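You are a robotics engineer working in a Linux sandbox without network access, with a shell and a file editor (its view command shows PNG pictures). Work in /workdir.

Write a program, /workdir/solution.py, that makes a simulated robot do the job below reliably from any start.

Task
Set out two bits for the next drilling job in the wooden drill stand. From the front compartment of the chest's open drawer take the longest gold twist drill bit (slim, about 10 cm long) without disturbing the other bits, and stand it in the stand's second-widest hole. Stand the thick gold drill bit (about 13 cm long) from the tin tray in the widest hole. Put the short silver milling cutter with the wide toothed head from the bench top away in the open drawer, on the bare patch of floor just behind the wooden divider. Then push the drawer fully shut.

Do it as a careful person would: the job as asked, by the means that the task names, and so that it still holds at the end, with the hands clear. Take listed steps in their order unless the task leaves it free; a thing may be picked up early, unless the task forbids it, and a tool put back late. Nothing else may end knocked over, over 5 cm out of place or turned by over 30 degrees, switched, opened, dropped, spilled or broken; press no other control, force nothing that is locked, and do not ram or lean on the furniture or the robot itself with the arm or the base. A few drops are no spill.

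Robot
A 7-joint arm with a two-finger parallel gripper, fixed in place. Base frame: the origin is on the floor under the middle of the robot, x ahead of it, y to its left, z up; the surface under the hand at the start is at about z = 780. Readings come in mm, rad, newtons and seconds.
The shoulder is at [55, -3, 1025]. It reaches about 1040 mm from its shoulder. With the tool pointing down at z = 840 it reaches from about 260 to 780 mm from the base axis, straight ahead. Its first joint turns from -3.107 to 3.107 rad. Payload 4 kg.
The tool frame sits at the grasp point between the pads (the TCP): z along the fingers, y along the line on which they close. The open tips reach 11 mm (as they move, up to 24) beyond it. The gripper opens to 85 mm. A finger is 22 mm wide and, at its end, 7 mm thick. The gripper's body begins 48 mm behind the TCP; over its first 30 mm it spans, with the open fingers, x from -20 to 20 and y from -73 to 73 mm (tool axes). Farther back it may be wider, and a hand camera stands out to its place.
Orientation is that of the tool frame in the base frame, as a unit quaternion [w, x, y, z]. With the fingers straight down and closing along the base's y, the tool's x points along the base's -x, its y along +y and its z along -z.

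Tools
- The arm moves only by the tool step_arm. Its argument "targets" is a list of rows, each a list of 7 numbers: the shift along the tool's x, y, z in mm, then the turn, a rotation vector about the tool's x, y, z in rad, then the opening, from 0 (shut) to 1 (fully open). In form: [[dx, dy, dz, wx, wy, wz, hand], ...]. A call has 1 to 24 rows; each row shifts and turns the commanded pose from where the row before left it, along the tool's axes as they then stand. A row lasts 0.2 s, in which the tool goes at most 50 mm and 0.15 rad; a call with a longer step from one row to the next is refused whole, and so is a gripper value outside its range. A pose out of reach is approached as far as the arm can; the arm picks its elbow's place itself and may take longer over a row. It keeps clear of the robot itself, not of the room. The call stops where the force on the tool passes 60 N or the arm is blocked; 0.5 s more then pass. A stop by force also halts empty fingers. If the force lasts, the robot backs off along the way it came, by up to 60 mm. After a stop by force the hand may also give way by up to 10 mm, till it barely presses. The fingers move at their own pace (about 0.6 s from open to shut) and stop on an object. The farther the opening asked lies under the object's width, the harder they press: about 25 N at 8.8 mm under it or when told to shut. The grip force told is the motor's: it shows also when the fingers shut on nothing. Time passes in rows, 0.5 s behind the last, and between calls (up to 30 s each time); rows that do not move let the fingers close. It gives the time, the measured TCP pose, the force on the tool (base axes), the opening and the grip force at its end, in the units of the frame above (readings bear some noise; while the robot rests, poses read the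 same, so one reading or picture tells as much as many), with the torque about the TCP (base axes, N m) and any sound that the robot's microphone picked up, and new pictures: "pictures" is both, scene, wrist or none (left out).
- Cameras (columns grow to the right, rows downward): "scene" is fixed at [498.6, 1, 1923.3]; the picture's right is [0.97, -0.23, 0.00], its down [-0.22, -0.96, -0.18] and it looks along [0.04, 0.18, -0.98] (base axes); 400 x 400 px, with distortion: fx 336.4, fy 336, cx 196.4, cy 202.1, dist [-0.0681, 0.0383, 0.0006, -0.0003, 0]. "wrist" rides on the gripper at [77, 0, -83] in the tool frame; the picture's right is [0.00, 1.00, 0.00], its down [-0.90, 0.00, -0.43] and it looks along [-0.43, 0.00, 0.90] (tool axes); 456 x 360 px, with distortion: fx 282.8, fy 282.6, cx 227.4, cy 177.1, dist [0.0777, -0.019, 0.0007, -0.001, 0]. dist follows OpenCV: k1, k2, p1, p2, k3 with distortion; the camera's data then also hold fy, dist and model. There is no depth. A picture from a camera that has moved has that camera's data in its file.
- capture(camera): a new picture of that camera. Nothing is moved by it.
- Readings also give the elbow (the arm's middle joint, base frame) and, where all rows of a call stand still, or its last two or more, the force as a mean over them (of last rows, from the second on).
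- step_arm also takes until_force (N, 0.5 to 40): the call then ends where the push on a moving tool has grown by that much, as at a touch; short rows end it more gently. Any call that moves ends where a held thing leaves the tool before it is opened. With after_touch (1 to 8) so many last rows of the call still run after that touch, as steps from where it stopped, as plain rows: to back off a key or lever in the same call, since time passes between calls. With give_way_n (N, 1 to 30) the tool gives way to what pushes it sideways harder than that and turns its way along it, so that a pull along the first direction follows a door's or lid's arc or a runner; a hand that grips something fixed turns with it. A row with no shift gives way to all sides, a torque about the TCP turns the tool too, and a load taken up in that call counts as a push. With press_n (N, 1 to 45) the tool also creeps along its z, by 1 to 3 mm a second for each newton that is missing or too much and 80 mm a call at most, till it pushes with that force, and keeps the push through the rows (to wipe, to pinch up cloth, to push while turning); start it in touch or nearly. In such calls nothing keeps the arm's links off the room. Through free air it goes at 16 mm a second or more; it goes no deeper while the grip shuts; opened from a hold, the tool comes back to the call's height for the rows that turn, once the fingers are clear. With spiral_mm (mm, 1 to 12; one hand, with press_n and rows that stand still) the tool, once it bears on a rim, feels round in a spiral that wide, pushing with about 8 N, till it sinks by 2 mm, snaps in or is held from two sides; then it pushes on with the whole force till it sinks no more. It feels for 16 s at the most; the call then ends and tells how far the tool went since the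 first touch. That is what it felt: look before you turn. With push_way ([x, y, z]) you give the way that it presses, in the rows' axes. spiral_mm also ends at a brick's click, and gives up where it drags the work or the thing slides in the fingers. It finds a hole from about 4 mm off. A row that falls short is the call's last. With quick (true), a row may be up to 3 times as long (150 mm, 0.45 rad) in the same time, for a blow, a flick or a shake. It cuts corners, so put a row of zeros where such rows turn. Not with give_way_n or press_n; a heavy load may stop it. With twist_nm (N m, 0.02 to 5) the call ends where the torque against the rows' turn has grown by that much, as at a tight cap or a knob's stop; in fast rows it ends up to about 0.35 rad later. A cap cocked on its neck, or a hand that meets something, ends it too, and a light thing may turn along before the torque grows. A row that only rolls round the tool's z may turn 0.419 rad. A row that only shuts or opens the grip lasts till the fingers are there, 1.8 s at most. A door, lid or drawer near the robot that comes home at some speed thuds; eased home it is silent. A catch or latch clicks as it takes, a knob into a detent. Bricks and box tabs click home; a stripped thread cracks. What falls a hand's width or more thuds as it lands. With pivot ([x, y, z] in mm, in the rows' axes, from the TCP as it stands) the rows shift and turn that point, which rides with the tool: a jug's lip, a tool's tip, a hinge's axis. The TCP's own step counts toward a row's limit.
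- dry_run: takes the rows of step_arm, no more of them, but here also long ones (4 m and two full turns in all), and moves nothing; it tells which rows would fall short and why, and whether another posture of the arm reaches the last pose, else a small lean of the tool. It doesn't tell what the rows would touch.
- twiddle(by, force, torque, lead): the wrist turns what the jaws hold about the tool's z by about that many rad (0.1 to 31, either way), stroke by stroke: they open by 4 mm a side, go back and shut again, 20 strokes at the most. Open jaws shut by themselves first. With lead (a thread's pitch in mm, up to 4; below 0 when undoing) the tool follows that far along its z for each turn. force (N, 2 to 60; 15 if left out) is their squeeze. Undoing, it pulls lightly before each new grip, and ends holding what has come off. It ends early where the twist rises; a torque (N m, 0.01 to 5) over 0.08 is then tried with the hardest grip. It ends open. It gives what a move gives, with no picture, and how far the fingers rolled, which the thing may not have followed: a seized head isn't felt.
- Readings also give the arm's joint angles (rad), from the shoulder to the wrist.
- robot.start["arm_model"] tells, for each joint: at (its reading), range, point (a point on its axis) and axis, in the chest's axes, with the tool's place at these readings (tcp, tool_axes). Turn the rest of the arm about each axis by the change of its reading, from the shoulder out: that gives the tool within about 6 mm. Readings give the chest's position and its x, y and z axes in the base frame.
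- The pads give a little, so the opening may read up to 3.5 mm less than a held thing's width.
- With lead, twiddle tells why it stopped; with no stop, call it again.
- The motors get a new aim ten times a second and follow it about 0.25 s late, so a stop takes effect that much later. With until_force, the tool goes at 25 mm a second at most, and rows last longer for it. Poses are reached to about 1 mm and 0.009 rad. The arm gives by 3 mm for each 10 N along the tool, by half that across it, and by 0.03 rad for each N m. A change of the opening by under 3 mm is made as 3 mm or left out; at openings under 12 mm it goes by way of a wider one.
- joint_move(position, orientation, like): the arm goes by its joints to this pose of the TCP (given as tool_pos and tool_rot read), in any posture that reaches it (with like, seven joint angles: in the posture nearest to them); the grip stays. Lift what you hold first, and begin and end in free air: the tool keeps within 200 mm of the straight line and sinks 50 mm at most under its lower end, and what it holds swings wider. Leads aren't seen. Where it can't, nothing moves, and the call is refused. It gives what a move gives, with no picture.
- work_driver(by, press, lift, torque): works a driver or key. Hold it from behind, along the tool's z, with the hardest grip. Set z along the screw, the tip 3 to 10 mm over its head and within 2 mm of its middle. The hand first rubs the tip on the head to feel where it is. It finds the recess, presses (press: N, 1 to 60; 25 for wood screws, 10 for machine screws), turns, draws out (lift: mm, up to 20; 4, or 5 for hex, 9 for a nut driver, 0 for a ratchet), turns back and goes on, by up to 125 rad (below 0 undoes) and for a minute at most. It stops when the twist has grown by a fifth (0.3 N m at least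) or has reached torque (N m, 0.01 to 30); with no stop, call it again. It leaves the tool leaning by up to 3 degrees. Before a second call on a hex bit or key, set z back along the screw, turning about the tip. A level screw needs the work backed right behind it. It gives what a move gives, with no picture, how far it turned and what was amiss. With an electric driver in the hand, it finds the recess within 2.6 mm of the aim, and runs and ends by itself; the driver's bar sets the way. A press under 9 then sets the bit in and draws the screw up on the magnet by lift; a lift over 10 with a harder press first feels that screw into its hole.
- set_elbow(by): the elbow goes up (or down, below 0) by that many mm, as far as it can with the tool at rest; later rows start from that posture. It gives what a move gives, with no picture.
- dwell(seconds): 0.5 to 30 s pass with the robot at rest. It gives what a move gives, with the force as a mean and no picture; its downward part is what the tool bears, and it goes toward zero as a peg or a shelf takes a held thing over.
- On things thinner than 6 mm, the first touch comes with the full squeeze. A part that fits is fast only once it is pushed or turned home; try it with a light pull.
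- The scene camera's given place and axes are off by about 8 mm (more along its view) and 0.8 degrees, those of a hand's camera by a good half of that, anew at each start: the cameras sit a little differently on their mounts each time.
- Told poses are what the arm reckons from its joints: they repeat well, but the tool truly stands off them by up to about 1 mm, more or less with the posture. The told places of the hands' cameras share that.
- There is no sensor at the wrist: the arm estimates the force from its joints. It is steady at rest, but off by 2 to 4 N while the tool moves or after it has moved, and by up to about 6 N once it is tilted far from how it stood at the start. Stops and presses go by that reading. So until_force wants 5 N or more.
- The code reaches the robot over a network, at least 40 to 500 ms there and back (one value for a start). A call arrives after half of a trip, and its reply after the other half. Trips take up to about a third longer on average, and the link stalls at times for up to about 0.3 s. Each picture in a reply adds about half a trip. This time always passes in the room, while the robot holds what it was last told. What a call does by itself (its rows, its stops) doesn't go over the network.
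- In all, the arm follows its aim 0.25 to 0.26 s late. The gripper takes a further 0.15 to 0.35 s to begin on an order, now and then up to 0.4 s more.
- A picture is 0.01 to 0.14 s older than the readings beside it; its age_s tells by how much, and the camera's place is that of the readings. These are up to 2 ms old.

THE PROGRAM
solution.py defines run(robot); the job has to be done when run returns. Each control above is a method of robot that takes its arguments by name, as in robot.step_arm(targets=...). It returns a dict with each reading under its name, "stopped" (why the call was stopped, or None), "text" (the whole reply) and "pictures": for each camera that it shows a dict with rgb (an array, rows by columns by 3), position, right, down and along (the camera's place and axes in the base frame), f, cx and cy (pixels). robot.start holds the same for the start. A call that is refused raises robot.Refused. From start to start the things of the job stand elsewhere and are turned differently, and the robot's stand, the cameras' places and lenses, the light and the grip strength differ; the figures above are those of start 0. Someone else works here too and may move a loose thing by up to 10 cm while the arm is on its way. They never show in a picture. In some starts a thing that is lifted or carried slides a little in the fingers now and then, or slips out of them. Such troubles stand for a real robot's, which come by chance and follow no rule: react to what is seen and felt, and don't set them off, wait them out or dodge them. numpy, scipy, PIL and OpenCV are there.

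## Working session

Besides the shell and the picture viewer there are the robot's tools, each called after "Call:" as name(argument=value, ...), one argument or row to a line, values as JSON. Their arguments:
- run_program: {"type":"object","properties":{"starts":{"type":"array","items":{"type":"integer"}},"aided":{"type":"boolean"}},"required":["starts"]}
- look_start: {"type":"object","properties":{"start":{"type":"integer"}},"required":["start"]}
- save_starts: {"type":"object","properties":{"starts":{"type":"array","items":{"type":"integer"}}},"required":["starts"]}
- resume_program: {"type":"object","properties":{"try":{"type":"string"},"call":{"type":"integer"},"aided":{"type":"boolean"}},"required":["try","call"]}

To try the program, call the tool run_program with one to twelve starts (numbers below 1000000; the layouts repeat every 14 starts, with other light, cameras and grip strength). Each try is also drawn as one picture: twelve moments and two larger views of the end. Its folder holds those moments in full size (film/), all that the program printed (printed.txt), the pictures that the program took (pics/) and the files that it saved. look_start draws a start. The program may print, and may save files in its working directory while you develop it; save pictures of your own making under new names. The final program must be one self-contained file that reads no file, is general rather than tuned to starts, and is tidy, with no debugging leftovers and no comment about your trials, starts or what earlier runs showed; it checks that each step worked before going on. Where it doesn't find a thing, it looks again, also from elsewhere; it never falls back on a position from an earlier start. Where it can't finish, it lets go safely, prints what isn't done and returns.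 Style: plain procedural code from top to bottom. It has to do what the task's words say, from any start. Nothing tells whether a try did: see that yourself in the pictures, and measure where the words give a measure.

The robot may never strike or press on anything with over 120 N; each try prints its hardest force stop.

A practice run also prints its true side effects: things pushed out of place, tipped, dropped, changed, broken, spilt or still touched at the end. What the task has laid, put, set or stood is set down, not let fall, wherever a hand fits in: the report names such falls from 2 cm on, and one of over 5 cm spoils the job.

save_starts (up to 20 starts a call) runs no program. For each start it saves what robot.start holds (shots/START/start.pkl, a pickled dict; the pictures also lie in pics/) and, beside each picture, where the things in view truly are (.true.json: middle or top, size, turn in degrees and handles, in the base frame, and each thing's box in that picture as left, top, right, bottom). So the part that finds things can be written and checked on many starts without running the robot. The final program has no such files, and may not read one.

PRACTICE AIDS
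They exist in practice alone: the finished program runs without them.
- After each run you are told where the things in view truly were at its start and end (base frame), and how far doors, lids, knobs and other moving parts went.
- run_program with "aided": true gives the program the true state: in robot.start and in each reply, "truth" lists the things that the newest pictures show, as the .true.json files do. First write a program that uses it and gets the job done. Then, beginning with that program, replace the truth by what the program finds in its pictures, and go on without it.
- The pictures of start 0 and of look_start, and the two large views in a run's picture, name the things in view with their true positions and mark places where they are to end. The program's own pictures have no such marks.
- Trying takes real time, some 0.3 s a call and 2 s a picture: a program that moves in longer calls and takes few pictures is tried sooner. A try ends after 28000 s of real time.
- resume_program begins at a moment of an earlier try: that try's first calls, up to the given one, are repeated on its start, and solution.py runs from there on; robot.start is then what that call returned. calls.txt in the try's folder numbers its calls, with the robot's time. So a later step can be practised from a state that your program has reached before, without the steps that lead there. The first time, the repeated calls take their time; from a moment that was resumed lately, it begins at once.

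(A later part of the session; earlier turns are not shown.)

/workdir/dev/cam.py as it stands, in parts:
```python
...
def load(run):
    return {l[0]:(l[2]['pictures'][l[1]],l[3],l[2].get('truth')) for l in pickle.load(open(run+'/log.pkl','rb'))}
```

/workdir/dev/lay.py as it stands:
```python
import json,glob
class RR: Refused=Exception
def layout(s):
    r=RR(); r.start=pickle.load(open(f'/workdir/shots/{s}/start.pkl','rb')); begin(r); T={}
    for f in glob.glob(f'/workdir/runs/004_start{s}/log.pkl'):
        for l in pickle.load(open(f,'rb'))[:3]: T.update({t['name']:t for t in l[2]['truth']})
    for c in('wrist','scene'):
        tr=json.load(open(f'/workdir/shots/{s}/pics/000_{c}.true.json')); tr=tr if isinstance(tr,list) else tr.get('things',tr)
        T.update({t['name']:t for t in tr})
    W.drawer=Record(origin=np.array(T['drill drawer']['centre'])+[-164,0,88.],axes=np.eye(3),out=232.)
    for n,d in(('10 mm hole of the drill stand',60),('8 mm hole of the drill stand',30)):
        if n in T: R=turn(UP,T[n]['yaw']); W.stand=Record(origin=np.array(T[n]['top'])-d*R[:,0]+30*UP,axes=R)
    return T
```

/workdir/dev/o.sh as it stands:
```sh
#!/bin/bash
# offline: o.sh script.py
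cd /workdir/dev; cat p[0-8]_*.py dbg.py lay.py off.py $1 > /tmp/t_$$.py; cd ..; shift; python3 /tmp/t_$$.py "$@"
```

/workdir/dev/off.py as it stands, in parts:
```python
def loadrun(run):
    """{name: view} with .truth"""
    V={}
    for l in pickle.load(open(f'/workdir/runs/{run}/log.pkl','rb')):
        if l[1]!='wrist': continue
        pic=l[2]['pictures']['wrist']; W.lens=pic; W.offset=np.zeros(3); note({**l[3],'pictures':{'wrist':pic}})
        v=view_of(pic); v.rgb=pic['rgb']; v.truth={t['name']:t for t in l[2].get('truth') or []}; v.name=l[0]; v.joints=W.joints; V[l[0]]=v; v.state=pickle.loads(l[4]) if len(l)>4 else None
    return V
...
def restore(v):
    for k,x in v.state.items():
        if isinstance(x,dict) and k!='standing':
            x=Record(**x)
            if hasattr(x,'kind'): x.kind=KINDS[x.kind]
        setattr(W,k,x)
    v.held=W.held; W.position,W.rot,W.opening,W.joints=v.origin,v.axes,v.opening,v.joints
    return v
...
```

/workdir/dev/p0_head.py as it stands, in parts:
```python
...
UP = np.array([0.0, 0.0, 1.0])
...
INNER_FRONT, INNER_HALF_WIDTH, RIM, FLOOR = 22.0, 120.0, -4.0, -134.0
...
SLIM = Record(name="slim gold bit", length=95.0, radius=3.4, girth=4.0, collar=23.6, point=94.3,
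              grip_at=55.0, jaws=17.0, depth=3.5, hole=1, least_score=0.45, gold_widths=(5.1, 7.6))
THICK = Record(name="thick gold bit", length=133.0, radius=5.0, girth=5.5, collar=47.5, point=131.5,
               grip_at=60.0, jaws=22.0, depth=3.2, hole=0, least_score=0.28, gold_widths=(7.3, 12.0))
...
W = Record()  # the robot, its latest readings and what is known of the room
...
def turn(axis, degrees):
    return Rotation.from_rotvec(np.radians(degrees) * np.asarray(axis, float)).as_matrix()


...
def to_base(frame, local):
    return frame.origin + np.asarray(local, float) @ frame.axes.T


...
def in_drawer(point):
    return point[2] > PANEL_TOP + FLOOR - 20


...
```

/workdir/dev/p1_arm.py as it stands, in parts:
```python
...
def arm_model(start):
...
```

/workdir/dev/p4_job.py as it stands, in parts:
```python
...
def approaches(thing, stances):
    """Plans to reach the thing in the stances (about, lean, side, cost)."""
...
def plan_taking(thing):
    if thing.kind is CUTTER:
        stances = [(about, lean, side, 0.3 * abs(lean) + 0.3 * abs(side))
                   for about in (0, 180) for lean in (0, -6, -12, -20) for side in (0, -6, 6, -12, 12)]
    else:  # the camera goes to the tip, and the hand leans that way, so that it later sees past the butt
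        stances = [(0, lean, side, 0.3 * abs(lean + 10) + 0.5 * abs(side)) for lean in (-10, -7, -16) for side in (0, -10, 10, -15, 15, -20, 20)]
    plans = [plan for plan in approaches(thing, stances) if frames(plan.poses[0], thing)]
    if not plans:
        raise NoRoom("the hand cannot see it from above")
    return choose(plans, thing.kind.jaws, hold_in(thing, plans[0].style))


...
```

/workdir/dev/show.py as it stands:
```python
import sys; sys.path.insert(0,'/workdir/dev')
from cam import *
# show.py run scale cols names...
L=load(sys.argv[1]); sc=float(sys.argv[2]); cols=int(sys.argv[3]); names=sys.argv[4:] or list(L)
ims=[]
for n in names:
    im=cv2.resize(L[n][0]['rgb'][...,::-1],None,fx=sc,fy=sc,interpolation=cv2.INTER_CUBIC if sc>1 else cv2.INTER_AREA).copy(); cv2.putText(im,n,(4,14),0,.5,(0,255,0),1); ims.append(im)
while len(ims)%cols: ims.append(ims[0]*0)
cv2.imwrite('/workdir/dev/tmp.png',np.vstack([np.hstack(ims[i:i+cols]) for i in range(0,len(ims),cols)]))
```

Call:
run_program(
  starts=[0,2,7,1,9],
  aided=true,
)

```text
start 0: the program ran to its end; ended at 180 s after 84 calls; force stops 0; side effects: none; picture: runs/035_start0/film.png
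truly, at the start (base frame, mm): 6.8 mm twist drill bit middle [556.0, 261.0, 1015.0], turned -42.0 degrees; 8 mm hole of the drill stand top [402.0, 415.0, 790.0], turned -77.0 degrees; used 10 mm twist drill bit middle [584.0, -112.0, 789.0], turned -84.0 degrees; 10 mm hole of the drill stand top [408.0, 385.0, 790.0], turned -77.0 degrees; T-slot mill middle [337.0, 145.0, 788.0], turned -55.0 degrees; drill drawer back compartment top [672.0, 172.0, 1005.0], turned -90.0 degrees; drill drawer middle [639.0, 200.0, 1051.0], slid to 232.0 (shut 0.0, open 285.0); thread tap middle [556.0, 96.0, 1010.0], turned -4.0 degrees; spotting drill middle [548.0, 126.0, 1009.0], turned 4.0 degrees; end mill middle [562.0, 115.0, 1007.0], turned 8.0 degrees; spotting drill middle [567.0, 137.0, 1009.0], turned -1.0 degrees; stub drill bit middle [560.0, 162.0, 1013.0], turned 7.0 degrees; thread tap middle [593.0, 105.0, 1007.0], turned 9.0 degrees; transfer punch middle [571.0, 151.0, 1006.0], turned -171.0 degrees; thread tap middle [592.0, 115.0, 1007.0], turned 9.0 degrees; centre drill middle [599.0, 100.0, 1007.0], turned 5.0 degrees
truly, at the end (base frame, mm): 6.8 mm twist drill bit middle [435.0, 584.0, 783.0], turned -65.0 degrees; 8 mm hole of the drill stand top [402.0, 415.0, 790.0], turned -77.0 degrees; used 10 mm twist drill bit middle [584.0, -112.0, 789.0], turned -84.0 degrees; 10 mm hole of the drill stand top [408.0, 385.0, 790.0], turned -77.0 degrees; T-slot mill middle [337.0, 145.0, 788.0], turned -55.0 degrees; drill drawer back compartment top [672.0, 172.0, 1005.0], turned -90.0 degrees; drill drawer middle [639.0, 200.0, 1051.0], slid to 232.0 (shut 0.0, open 285.0); 4.5 mm twist drill bit middle [568.0, 316.0, 1007.0], turned 1.0 degrees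; 3.5 mm twist drill bit middle [566.0, 311.0, 1007.0], turned 1.0 degrees; 5 mm twist drill bit middle [567.0, 307.0, 1007.0], turned 1.0 degrees; 5.5 mm twist drill bit middle [569.0, 300.0, 1008.0], turned 4.0 degrees; 3.5 mm twist drill bit middle [566.0, 295.0, 1007.0], turned 4.0 degrees; 9 mm twist drill bit middle [573.0, 289.0, 1015.0], turned -22.0 degrees; 4 mm twist drill bit middle [572.0, 290.0, 1007.0], turned 7.0 degrees; 5.5 mm twist drill bit middle [568.0, 284.0, 1008.0], turned 9.0 degrees; 5.5 mm twist drill bit middle [570.0, 278.0, 1008.0], turned 9.0 degrees
truly, parts that move: drill drawer slides from 0 (shut) to 285 (open) mm: 232 at the start, 232 to 232 on the way, 232 at the end; caliper slider slides from 0 (shut) to 140 (open) mm: 0 at the start, 0 to 0 on the way, 0 at the end; parts scale tare button slides from 0 (shut) to 2 (open) mm: -0 at the start, -0 to -0 on the way, -0 at the end
DROP slim gold bit [314.2, 537.0, 1001.7] [[435.0, 584.0, 783.0]]
A try failed because the slim gold bit slipped out.
A try failed because the slim gold bit is not where it seemed to be.
A try failed because the slim gold bit is not where it seemed to be.
Stopped because the slim gold bit is not to be found. Not done: stand the slim bit, stand the thick bit, put the cutter away, shut the drawer.

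start 2: the program ran to its end; ended at 412 s after 198 calls; force stops 0; side effects: none; picture: runs/035_start2/film.png
truly, at the start (base frame, mm): 6.8 mm twist drill bit middle [556.0, 261.0, 1015.0], turned -42.0 degrees; 8 mm hole of the drill stand top [355.0, 482.0, 790.0], turned 128.0 degrees; used 10 mm twist drill bit middle [584.0, -112.0, 789.0], turned -84.0 degrees; 10 mm hole of the drill stand top [336.0, 505.0, 790.0], turned 128.0 degrees; T-slot mill middle [412.0, 131.0, 788.0], turned 137.0 degrees; drill drawer back compartment top [672.0, 172.0, 1005.0], turned -90.0 degrees; drill drawer middle [639.0, 200.0, 1051.0], slid to 232.0 (shut 0.0, open 285.0); countersink middle [598.0, 87.0, 1008.0], turned -1.0 degrees; thread tap middle [593.0, 105.0, 1007.0], turned 9.0 degrees; spotting drill middle [567.0, 137.0, 1009.0], turned -1.0 degrees; centre drill middle [599.0, 100.0, 1007.0], turned 5.0 degrees; thread tap middle [592.0, 115.0, 1007.0], turned 9.0 degrees; countersink middle [598.0, 111.0, 1007.0], turned 9.0 degrees; stub drill bit middle [560.0, 162.0, 1013.0], turned 7.0 degrees; wooden cap middle [618.0, 112.0, 1017.0], turned 34.0 degrees; countersink middle [600.0, 125.0, 1007.0], turned 7.0 degrees
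truly, at the end (base frame, mm): 6.8 mm twist drill bit middle [358.0, 486.0, 837.0], turned -22.0 degrees; 8 mm hole of the drill stand top [356.0, 487.0, 790.0], turned 126.0 degrees; used 10 mm twist drill bit middle [339.0, 511.0, 856.0], turned 122.0 degrees; 10 mm hole of the drill stand top [339.0, 511.0, 790.0], turned 126.0 degrees; drill drawer middle [871.0, 200.0, 1051.0], slid to 0.0 (shut 0.0, open 285.0); hand tool drawer middle [871.0, 200.0, 1198.0], slid to 0.0 (shut 0.0, open 285.0); ear defenders middle [900.0, 200.0, 1346.0], turned -75.0 degrees; odds and ends drawer middle [869.0, 200.0, 874.0], slid to 0.0 (shut 0.0, open 285.0); centre punch middle [600.0, 70.0, 785.0], turned -22.0 degrees; left eye shield middle [754.0, -173.0, 995.0], turned to -0.0 degrees (shut 0.0, open 95.0); digital caliper middle [620.0, 495.0, 784.0], turned -90.0 degrees
truly, parts that move: drill drawer slides from 0 (shut) to 285 (open) mm: 232 at the start, -0 to 232 on the way, 0 at the end; parts scale tare button slides from 0 (shut) to 2 (open) mm: -0 at the start, -0 to -0 on the way, -0 at the end; caliper slider slides from 0 (shut) to 140 (open) mm: 0 at the start, 0 to 0 on the way, 0 at the end; left eye shield turns from 0 (shut) to 95 (open) degrees: -0 at the start, -0 to -0 on the way, -0 at the end; left tool rest slides from 0 (shut) to 14 (open) mm: 0 at the start, 0 to 0 on the way, 0 at the end; hand tool drawer slides from 0 (shut) to 285 (open) mm: 0 at the start, 0 to 0 on the way, 0 at the end; odds and ends drawer slides from 0 (shut) to 285 (open) mm: 0 at the start, 0 to 0 on the way, 0 at the end
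DROP slim gold bit [336.9, 492.2, 986.7] [[452.0, 476.0, 783.0]]
A try failed because the slim gold bit slipped out.
DROP thick gold bit [552.6, -98.8, 992.7] [[538.0, -102.0, 794.0]]
A try failed because the thick gold bit slipped out.
DROP milling cutter [405.8, 132.3, 851.7] [[417.0, 120.0, 789.0]]
A try failed because the milling cutter slipped out.
Done.

start 7: the program ran to its end; ended at 595 s after 278 calls; force stops 0; side effects: dull drill was dropped, not set down; picture: runs/035_start7/film.png
truly, at the start (base frame, mm): 8 mm hole of the drill stand top [368.0, 350.0, 790.0], turned -90.0 degrees; used 10 mm twist drill bit middle [584.0, -162.0, 789.0], turned -84.0 degrees; 10 mm hole of the drill stand top [368.0, 320.0, 790.0], turned -90.0 degrees; T-slot mill middle [309.0, 73.0, 788.0], turned 85.0 degrees; drill drawer back compartment top [672.0, 122.0, 1005.0], turned -90.0 degrees; drill drawer middle [639.0, 150.0, 1051.0], slid to 232.0 (shut 0.0, open 285.0); stub drill bit middle [560.0, 112.0, 1013.0], turned 7.0 degrees; spotting drill middle [567.0, 87.0, 1009.0], turned -1.0 degrees; thread tap middle [592.0, 65.0, 1007.0], turned 9.0 degrees; centre drill middle [586.0, 96.0, 1008.0], turned 2.0 degrees; countersink middle [598.0, 37.0, 1008.0], turned -1.0 degrees; centre drill middle [599.0, 50.0, 1007.0], turned 5.0 degrees; corner rounding mill middle [568.0, 159.0, 1012.0], turned 11.0 degrees; countersink middle [600.0, 75.0, 1007.0], turned 7.0 degrees; wooden cap middle [618.0, 62.0, 1017.0], turned 34.0 degrees; end mill middle [580.0, 175.0, 1010.0], turned 10.0 degrees
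truly, at the end (base frame, mm): 6.8 mm twist drill bit middle [371.0, 354.0, 837.0], turned 34.0 degrees; 8 mm hole of the drill stand top [369.0, 353.0, 790.0], turned -90.0 degrees; used 10 mm twist drill bit middle [366.0, 475.0, 785.0], turned -12.0 degrees; 10 mm hole of the drill stand top [369.0, 323.0, 790.0], turned -90.0 degrees; T-slot mill middle [309.0, 73.0, 788.0], turned 85.0 degrees; drill drawer back compartment top [672.0, 122.0, 1005.0], turned -90.0 degrees; drill drawer middle [639.0, 150.0, 1051.0], slid to 232.0 (shut 0.0, open 285.0); end mill middle [580.0, 175.0, 1010.0], turned 10.0 degrees; corner rounding mill middle [568.0, 159.0, 1012.0], turned 11.0 degrees; 5 mm twist drill bit middle [369.0, 413.0, 833.0], turned -146.0 degrees; 4 mm twist drill bit middle [557.0, 136.0, 1010.0], turned 22.0 degrees; 3 mm twist drill bit middle [586.0, 148.0, 1006.0], turned 13.0 degrees
truly, parts that move: drill drawer slides from 0 (shut) to 285 (open) mm: 232 at the start, 232 to 232 on the way, 232 at the end; caliper slider slides from 0 (shut) to 140 (open) mm: 0 at the start, 0 to 0 on the way, 0 at the end; parts scale tare button slides from 0 (shut) to 2 (open) mm: -0 at the start, -0 to -0 on the way, -0 at the end; left eye shield turns from 0 (shut) to 95 (open) degrees: -0 at the start, -0 to -0 on the way, -0 at the end; left tool rest slides from 0 (shut) to 14 (open) mm: 0 at the start, 0 to 0 on the way, 0 at the end; left tool rest knob turns from 0 (shut) to 90 (open) degrees: 0 at the start, 0 to 0 on the way, 0 at the end
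lipped out.
A try failed because the fingers missed the thick gold bit.
A try failed because the fingers missed the thick gold bit.
A try failed because the arm has no room there.
A try failed because the arm has no room there.
A try failed because the arm has no room there.
Stopped because the thick gold bit is not to be found. Not done: stand the thick bit, put the cutter away, shut the drawer.

start 1: the program ran to its end; ended at 545 s after 255 calls; force stops 0; side effects: t slot mill was dropped, not set down; picture: runs/035_start1/film.png
truly, at the start (base frame, mm): 6.8 mm twist drill bit middle [556.0, 311.0, 1015.0], turned -42.0 degrees; 8 mm hole of the drill stand top [380.0, 525.0, 790.0], turned 53.0 degrees; used 10 mm twist drill bit middle [584.0, -62.0, 789.0], turned -84.0 degrees; 10 mm hole of the drill stand top [398.0, 549.0, 790.0], turned 53.0 degrees; T-slot mill middle [371.0, 196.0, 788.0], turned 75.0 degrees; drill drawer back compartment top [672.0, 222.0, 1005.0], turned -90.0 degrees; drill drawer middle [639.0, 250.0, 1051.0], slid to 232.0 (shut 0.0, open 285.0); steel dowel pin middle [543.0, 134.0, 1008.0], turned -3.0 degrees; centre finder middle [547.0, 141.0, 1007.0], turned -7.0 degrees; spotting drill middle [548.0, 176.0, 1009.0], turned 4.0 degrees; thread tap middle [556.0, 146.0, 1010.0], turned -4.0 degrees; end mill middle [562.0, 165.0, 1007.0], turned 8.0 degrees; stub drill bit middle [560.0, 212.0, 1013.0], turned 7.0 degrees; spotting drill middle [567.0, 187.0, 1009.0], turned -1.0 degrees; 3.5 mm twist drill bit middle [545.0, 241.0, 1007.0], turned 27.0 degrees; 3 mm twist drill bit middle [544.0, 245.0, 1009.0], turned 11.0 degrees
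truly, at the end (base frame, mm): 8 mm hole of the drill stand top [381.0, 523.0, 790.0], turned 53.0 degrees; used 10 mm twist drill bit middle [399.0, 547.0, 856.0], turned 54.0 degrees; 10 mm hole of the drill stand top [399.0, 547.0, 790.0], turned 53.0 degrees; T-slot mill middle [326.0, 178.0, 814.0], turned 20.0 degrees; drill drawer back compartment top [672.0, 222.0, 1005.0], turned -90.0 degrees; drill drawer middle [639.0, 250.0, 1051.0], slid to 232.0 (shut 0.0, open 285.0); 4.5 mm twist drill bit middle [568.0, 366.0, 1007.0], turned 1.0 degrees; 3.5 mm twist drill bit middle [566.0, 361.0, 1007.0], turned 1.0 degrees; 5 mm twist drill bit middle [567.0, 357.0, 1007.0], turned 1.0 degrees; 5.5 mm twist drill bit middle [569.0, 350.0, 1008.0], turned 4.0 degrees; 3.5 mm twist drill bit middle [566.0, 345.0, 1007.0], turned 4.0 degrees; 9 mm twist drill bit middle [573.0, 339.0, 1015.0], turned -22.0 degrees; 4 mm twist drill bit middle [572.0, 340.0, 1007.0], turned 7.0 degrees; 5.5 mm twist drill bit middle [568.0, 334.0, 1008.0], turned 9.0 degrees; 5.5 mm twist drill bit middle [570.0, 328.0, 1008.0], turned 9.0 degrees; 3.5 mm twist drill bit middle [570.0, 319.0, 1007.0], turned 9.0 degrees
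truly, parts that move: drill drawer slides from 0 (shut) to 285 (open) mm: 232 at the start, 232 to 232 on the way, 232 at the end; caliper slider slides from 0 (shut) to 140 (open) mm: 0 at the start, 0 to 0 on the way, 0 at the end; parts scale tare button slides from 0 (shut) to 2 (open) mm: -0 at the start, -0 to -0 on the way, -0 at the end; left eye shield turns from 0 (shut) to 95 (open) degrees: -0 at the start, -0 to -0 on the way, -0 at the end; left tool rest slides from 0 (shut) to 14 (open) mm: 0 at the start, 0 to 0 on the way, 0 at the end; left tool rest knob turns from 0 (shut) to 90 (open) degrees: 0 at the start, 0 to 0 on the way, 0 at the end
.0]]
A try failed because the thick gold bit slipped out.
A try failed because the hole is not where it was expected.
A try failed because the hole is not where it was expected.
DROP milling cutter [329.8, 191.7, 972.5] [[326.0, 178.0, 814.0]]
A try failed because the milling cutter slipped out.
Stopped because the milling cutter is not to be found. Not done: put the cutter away, shut the drawer.

start 9: the program ran to its end; ended at 377 s after 197 calls; force stops 0; side effects: t slot mill was dropped, not set down; picture: runs/035_start9/film.png
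truly, at the start (base frame, mm): 6.8 mm twist drill bit middle [556.0, 311.0, 1015.0], turned -42.0 degrees; 8 mm hole of the drill stand top [398.0, 528.0, 790.0], turned 73.0 degrees; used 10 mm twist drill bit middle [584.0, -62.0, 789.0], turned -84.0 degrees; 10 mm hole of the drill stand top [407.0, 556.0, 790.0], turned 73.0 degrees; T-slot mill middle [393.0, 190.0, 788.0], turned -23.0 degrees; drill drawer back compartment top [672.0, 222.0, 1005.0], turned -90.0 degrees; drill drawer middle [639.0, 250.0, 1051.0], slid to 232.0 (shut 0.0, open 285.0); 3 mm twist drill bit middle [544.0, 245.0, 1009.0], turned 11.0 degrees; 3.5 mm twist drill bit middle [545.0, 241.0, 1007.0], turned 27.0 degrees
truly, at the end (base frame, mm): 6.8 mm twist drill bit middle [397.0, 528.0, 837.0], turned 164.0 degrees; 8 mm hole of the drill stand top [399.0, 527.0, 790.0], turned 73.0 degrees; used 10 mm twist drill bit middle [408.0, 556.0, 856.0], turned 78.0 degrees; 10 mm hole of the drill stand top [408.0, 556.0, 790.0], turned 73.0 degrees; drill drawer middle [871.0, 250.0, 1051.0], slid to 0.0 (shut 0.0, open 285.0); hand tool drawer middle [871.0, 250.0, 1198.0], slid to 0.0 (shut 0.0, open 285.0); ear defenders middle [900.0, 250.0, 1346.0], turned -75.0 degrees; odds and ends drawer middle [869.0, 250.0, 874.0], slid to 0.0 (shut 0.0, open 285.0); centre punch middle [600.0, 120.0, 785.0], turned -22.0 degrees; left eye shield middle [754.0, -123.0, 995.0], turned to -0.0 degrees (shut 0.0, open 95.0); digital caliper middle [620.0, 545.0, 784.0], turned -90.0 degrees
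truly, parts that move: drill drawer slides from 0 (shut) to 285 (open) mm: 232 at the start, -0 to 232 on the way, 0 at the end; caliper slider slides from 0 (shut) to 140 (open) mm: 0 at the start, 0 to 0 on the way, 0 at the end; left eye shield turns from 0 (shut) to 95 (open) degrees: -0 at the start, -0 to -0 on the way, -0 at the end; left tool rest slides from 0 (shut) to 14 (open) mm: 0 at the start, 0 to 0 on the way, 0 at the end; parts scale tare button slides from 0 (shut) to 2 (open) mm: -0 at the start, -0 to -0 on the way, -0 at the end; hand tool drawer slides from 0 (shut) to 285 (open) mm: 0 at the start, 0 to 0 on the way, 0 at the end; odds and ends drawer slides from 0 (shut) to 285 (open) mm: 0 at the start, 0 to 0 on the way, 0 at the end
led because the slim gold bit slipped out.
A try failed because the fingers missed the slim gold bit.
A try failed because the slim gold bit slipped out.
DROP thick gold bit [582.4, -58.4, 832.9] [[581.0, -63.0, 789.0]]
A try failed because the thick gold bit slipped out.
DROP milling cutter [634.1, 221.2, 1111.3] [[660.0, 233.0, 1014.0]]
A try failed because the milling cutter slipped out.
Done.
```

```bash
cd /workdir; sed -n '/DROP/,$p' runs/035_start0/debug.txt | cut -c1-150 | sed 's/  */ /g' | head -30; echo; sed -n '/DROP thick/,$p' runs/035_start7/debug.txt | cut -c1-190 | sed 's/  */ /g' | head -44; grep -h "hole \[\|butt\|hold \[" runs/035_start1/debug.txt | cut -c1-100 | sed 's/  */ /g'| tail -18; python3 - <<'E'
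import pickle
for s in (0,7): print([l[0] for l in pickle.load(open(f'/workdir/runs/035_start{s}/log.pkl','rb')) if 'come' in l[0] or 'last' in l[0]])
E
```

```text
DROP slim gold bit [314.2, 537.0, 1001.7] [[435.0, 584.0, 783.0]]
 68 STOP dropped [ 315.26 537.13 1001.64]
A try failed because the slim gold bit slipped out.
 73 stand 0.68 [397.58 443.19 820. ] -77.2 0.97
 73 stands 20 0.0
 76 recognise slim gold bit 0.22 [189.32 462.42 785.4 ]
 79 recognise slim gold bit 0.23 [187.26 264.35 785.4 ]
 82 recognise slim gold bit 0.57 [445.11 564.73 785.4 ]
 82 gold 6.0 69.0
 82 shank [(0.57, 0.07), (0.55, 1.33)]
 85 plan {'about': 0, 'lean': -7, 'side': 0, 'shift': array([0., 0., 0.]), 'unlean': 0, 'cost': np.float64(0.8999999999999999)} 20 [ 0.93 1.01 0. 
 89 recognise slim gold bit 0.43 [446.69 561.16 785.4 ]
A try failed because the slim gold bit is not where it seemed to be.
 94 recognise slim gold bit 0.55 [446.02 564.03 785.4 ]
 94 gold 6.0 68.0
 94 shank [(0.55, 0.08), (0.52, 1.25)]
 96 plan {'about': 0, 'lean': -10, 'side': 0, 'shift': array([0., 0., 0.]), 'unlean': 0, 'cost': np.float64(0.0)} 19 [ 0.91 0.97 0. 0.56 -0.15 
 100 recognise slim gold bit 0.43 [447.1 561.61 785.4 ]
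A try failed because the slim gold bit is not where it seemed to be.
 104 recognise slim gold bit 0.56 [445.91 564.36 785.4 ]
 104 gold 6.0 68.0
 104 shank [(0.56, 0.08), (0.54, 1.23)]
 107 recognise slim gold bit 0.61 [437.11 583.88 785.4 ]
 107 gold 6.0 69.0
 107 shank [(0.61, 1.21), (0.6, 0.06)]
 111 recognise slim gold bit 0.12 [422.33 604.77 785.4 ]
 115 recognise slim gold bit 0.26 [186.86 266.37 785.4 ]
 118 recognise slim gold bit 0.46 [436.82 580.26 785.4 ]
 118 gold 7.25 71.0
 118 shank [(0.46, 1.35), (0.45, 0.05)]

DROP thick gold bit [319.3, 507.3, 1008.7] [[370.0, 493.0, 785.0]]
 203 STOP dropped [ 318.79 508.28 1008.68]
A try failed because the thick gold bit slipped out.
 208 stand 0.74 [366.5 383.26 820. ] -89.5 1.0
 208 stands 20 0.0
 213 recognise thick gold bit 0.66 [409.66 485.72 787. ]
 213 gold 8.25 81.0
 213 shank [(0.66, 0.06), (0.59, 1.69)]
 216 plan {'about': 0, 'lean': -7, 'side': -20, 'shift': array([-40. , -0.05, 0. ]), 'unlean': 24, 'cost': np.float64(12.020496752258442)} 17 [ 1.27 0.93 0. 0.73 0.33 1.79 -1.41
 219 recognise thick gold bit 0.69 [410.11 486.65 787. ]
 219 gold 8.5 81.0
 219 shank [(0.69, 0.06), (0.62, 1.87)]
 226 fit 2 [ 0.14 -0.87 -2.17 0.56 0.58 5.37] 0.83
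 230 last look 0.65 [-3.6 0.6 -0.04] -0.0
 230 fit 1 [ 0.26 1.01 -0. -0.43 -0. 5.22] 0.7
 230 true [370.0, 493.0, 785.0] -12.0 in found frame [ 2.55 -1.28 0.2 ] -0.12
 233 touched [0.21 0.83 5.17]
 240 grip [0.71 1.23 8.77] 0.0
A try failed because the fingers missed the thick gold bit.
 249 recognise thick gold bit 0.63 [367.53 487.17 787. ]
 249 gold 8.25 81.0
 249 shank [(0.63, 1.69), (0.57, 0.05)]
 251 plan {'about': 0, 'lean': -10, 'side': -20, 'shift': array([-40. , -0.05, 0. ]), 'unlean': 24, 'cost': np.float64(11.120496752258441)} 10 [ 1.24 0.91 0. 0.75 0.29 1.79 -1.3
 255 recognise thick gold bit 0.68 [366.76 488.35 787. ]
 255 gold 8.5 81.0
 255 shank [(0.68, 1.76), (0.64, 0.07)]
 262 fit 2 [-0.85 -0.75 -2.35 0.23 1.04 5.37] 0.87
 266 last look 0.64 [-4.78 -0.77 -0.09] 2.0
 266 fit 1 [-0.41 0.79 0. -0.43 -0. 5.17] 0.7
 266 true [368.0, 487.0, 785.0] -12.0 in found frame [ 2.75 -1.09 0.4 ] 0.2
 269 touched [0.43 0.48 5.08]
 276 grip [0.93 1.28 9.18] 0.0
A try failed because the fingers missed the thick gold bit.
 285 recognise thick gold bit 0.65 [406.23 467.47 787. ]
 285 gold 8.0 81.0
 285 shank [(0.65, 0.04), (0.62, 1.77)]
 290 recognise thick gold bit 0.69 [407.52 467.25 787. ]
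 290 gold 8.5 82.0
 290 shank [(0.69, 0.05), (0.63, 1.57)]
 294 recognise thick gold bit 0.65 [406.86 466.26 787. ]
 294 gold 7.75 81.0
 294 shank [(0.65, 0.06), (0.62, 2.12)]
 298 recognise thick gold bit 0.38 [405.84 467.2 787. ]
 298 gold 9.0 84.0
 74 hold [281.5 158.5] [11.59 2.63 -0.05] [ 0.16 -0.11 -0.08 0.31] 10.95
 133 hold [279.5 154.5] [11.22 4.23 -0.12] [ 0.34 -0.23 -0.17 0.83] 9.39
 141 hole [-0.36 -3.16] 4.19 0.96
 143 butt 0.25 5.35
 147 hold [279.5 153.5 304.46] [11.21 2.41 -1.32] [ 0.57 1.8 0.13 -1.89 -0.9 ] 9.39
 147 hold [279.5 154.04 304.46] [11.31 2.37 -1.25] [ 0.61 1.66 0.12 -1.78 -0.84] 9.39
 151 hole [ 0.07 -0.2 ] 4.38 1.0
 265 hold [263.5 65.5] [6.99 0.83 0. ] [-0. 0. 0. -0.] 6.99
 274 hole [ 0.56 -0.72] 3.94 0.21
 284 hold [263.5 65.5] [6.99 0.83 0. ] [-0. 0. 0. -0.] 6.99
 293 hole [-0.82 -0.46] 4.72 0.21
 379 hold [262.5 70.5] [10.59 0.55 -0.11] [ 0.24 -0.13 -0.16 0.25] 10.1
 388 hole [ 3.69 -2.32] 5.28 0.88
 390 butt 5.0 3.22
 394 hold [262.5 5.5 321.5] [ 3.64 3.5 -2.56] [ -4.42 24.06 0.29 -3.66 -11.33] 10.1
 394 hold [262.5 70.24 321.5 ] [ 8.11 0.02 -0.29] [ 1. -0.47 -0.07 -0.42 0.02] 10.1
 398 hole [ 0.13 -0.18] 5.32 0.96
['05_come_over', '08_last_look', '14_come_over', '16_come_over']
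['05_come_over', '08_last_look', '11_come_over', '14_last_look', '20_come_over', '23_last_look', '27_come_over', '30_last_look', '32_come_over', '35_last_look', '55_come_over', '71_come_over']
```

```bash
cd /workdir; python3 dev/show.py runs/035_start0 1 2 14_come_over 13_low_view; cp dev/tmp.png dev/tmp2.png; python3 dev/show.py runs/035_start7 1 2 27_come_over 30_last_look; python3 -c "
import cv2,numpy as np
cv2.imwrite('/workdir/dev/tmp.png',np.vstack([cv2.imread('/workdir/dev/tmp2.png'),cv2.imread('/workdir/dev/tmp.png')]))"; sed -n '/ 265 hold/,/ 379 hold/p' runs/035_start1/debug.txt | grep -v "gold\|shank\|recog" | cut -c1-130 | sed 's/  */ /g'
```

```text
 265 hold [263.5 65.5] [6.99 0.83 0. ] [-0. 0. 0. -0.] 6.99
 265 stand 0.66 [358.76 498.37 820. ] 53.8 0.93
 265 standing -20 15.0 4 [ 1.53 1.17 0. 0.93 1.31 1.77 -2.14]
 274 hole [ 0.56 -0.72] 3.94 0.21
A try failed because the hole is not where it was expected.
 284 hold [263.5 65.5] [6.99 0.83 0. ] [-0. 0. 0. -0.] 6.99
 284 stand 0.65 [358.86 498.46 820. ] 53.8 0.92
 284 standing -20 15.0 4 [ 1.53 1.17 0. 0.92 1.31 1.77 -2.14]
 293 hole [-0.82 -0.46] 4.72 0.21
A try failed because the hole is not where it was expected.
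 310 aside 332.0 -59.3 88.0
 310 lay {'about': 0, 'lean': np.float64(-6.9866210911257305), 'side': 0, 'shift': array([0., 0., 0.]), 'unlean': 0, 'cost': np.f
 317 laid [-0.01 0.58 -0.78]
 330 stand 0.61 [358.66 498.21 820. ] 53.8 0.88
 330 stands 20 0.0
 342 plan {'about': 0, 'lean': -10, 'side': 0, 'shift': array([0., 0., 0.]), 'unlean': 12, 'cost': np.float64(0.36)} 20 [-0.23 -0
 353 fit 2 [-0.74 0.57 -3.72 0.82 -0.1 5.42] 0.74
 356 last look 0.85 [-4.2 -1.2 0.01] -0.0
 356 fit 1 [ 0.32 -1.01 -0. -0.02 -0. 5.1 ] 0.77
 356 true [332.0, -58.0, 785.0] 0.0 in found frame [0.82 0.59 1.72] -0.8
 360 touched [ 0.88 -0.11 1.35]
 362 grip [ 0.38 -0.11 1.75] 9.9
 379 hold [262.5 70.5] [10.59 0.55 -0.11] [ 0.24 -0.13 -0.16 0.25] 10.1
```

View /workdir/dev/tmp.png

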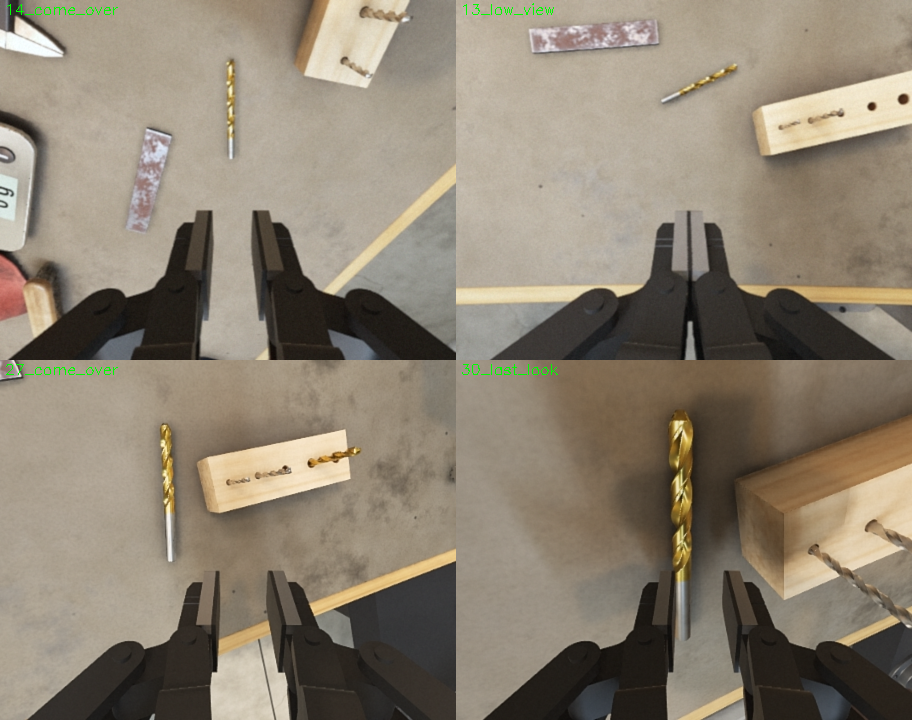

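```bash
cd /workdir; python3 - <<'E'
p='dev/p4_job.py'; s=open(p).read()
old=s[s.index("        stances = [(0, lean, side, 0.3 * abs(lean + 10)"):s.index("    plans = [plan for plan in approaches(thing, stances)")]
new='''        leans = (-10, -7, -16) if in_drawer(thing.origin) else (-10, -14, -18)
        stances = [(0, lean, side, 0.3 * abs(lean + 10) + 0.5 * abs(side) + 3 * max(abs(side) - 10, 0))
                   for lean in leans for side in (0, -5, 5, -10, 10, -15, 15, -20, 20)]
'''
s=s.replace(old,new)
open(p,'w').write(s)
p='dev/p0_head.py'; s=open(p).read()
s=s.replace("least_score=0.45","least_score=0.33")
open(p,'w').write(s)
E
grep -h " plan {" runs/032*/debug.txt runs/030*/debug.txt | sed 's/  */ /g; s/np.float64//g' | awk '{print $4,$6,$8}' | sort | uniq -c | sort -rn | head
cat > dev/t.py <<'E'
import time
W.arm=arm_model(pickle.load(open('/workdir/shots/0/start.pkl','rb')))
for run in ('032_start200','032_start201','032_start203','032_start204','032_start206','032_start207'):
    V=loadrun(run); v=restore([v for n,v in V.items() if 'drawer_view' in n][1])
    thing=Record(kind=SLIM,origin=to_base(W.drawer,(81,61,FLOOR+10)),axes=turn(UP,-42)); t=time.process_time(); p=plan_taking(thing)
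    print(run,p.style.lean,p.style.side,round(p.room,1),round(time.process_time()-t,1))
V=loadrun('035_start7'); v=restore(V['27_come_over']); p=plan_taking(Record(kind=THICK,origin=np.array([370,493,787.]),axes=turn(UP,-12))); print(vars(p.style),p.room)
E
dev/o.sh t.py; dev/build.sh p0_head.py p1_arm.py p2_see.py p3_find.py p4_job.py dbg.py
```

```text
     18 0, -10, 0,
     16 0, -10, 10,
      4 180, 0, -12,
      4 180, -6, 0,
      3 0, 0, -6,
      2 0, 0, 0,
      2 0, -16, 10,
      2 0, -12, 0,
      1 0, 0, 6,
      1 0, -6, 6,
1614 ../solution.pyTraceback (most recent call last):
  File "/tmp/t_8286.py", line 1669, in <module>
    thing=Record(kind=SLIM,origin=to_base(W.drawer,(81,61,FLOOR+10)),axes=turn(UP,-42)); t=time.process_time(); p=plan_taking(thing)
                                                                                                                  ~~~~~~~~~~~^^^^^^^
  File "/tmp/t_8286.py", line 1176, in plan_taking
    return choose(plans, thing.kind.jaws, hold_in(thing, plans[0].style))
  File "/tmp/t_8286.py", line 296, in choose
    raise NoRoom("the arm has no room there")
NoRoom: the arm has no room there
```

```bash
cd /workdir; sed -i "s/if 'drawer_view' in n\]\[1\]/if 'come_over' in n][0]/" dev/t.py; dev/o.sh t.py
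```

```text
032_start200 -10 5 15.5 1.4
032_start201 -10 10 11.6 1.5
032_start203 -10 5 15.5 1.4
032_start204 -16 10 11.9 1.5
032_start206 -10 5 15.5 1.3
032_start207 -16 10 11.9 1.4
{'about': 0, 'lean': -14, 'side': -10, 'shift': array([0., 0., 0.]), 'unlean': 12, 'cost': np.float64(6.5600000000000005)} 4.962969588105381
```

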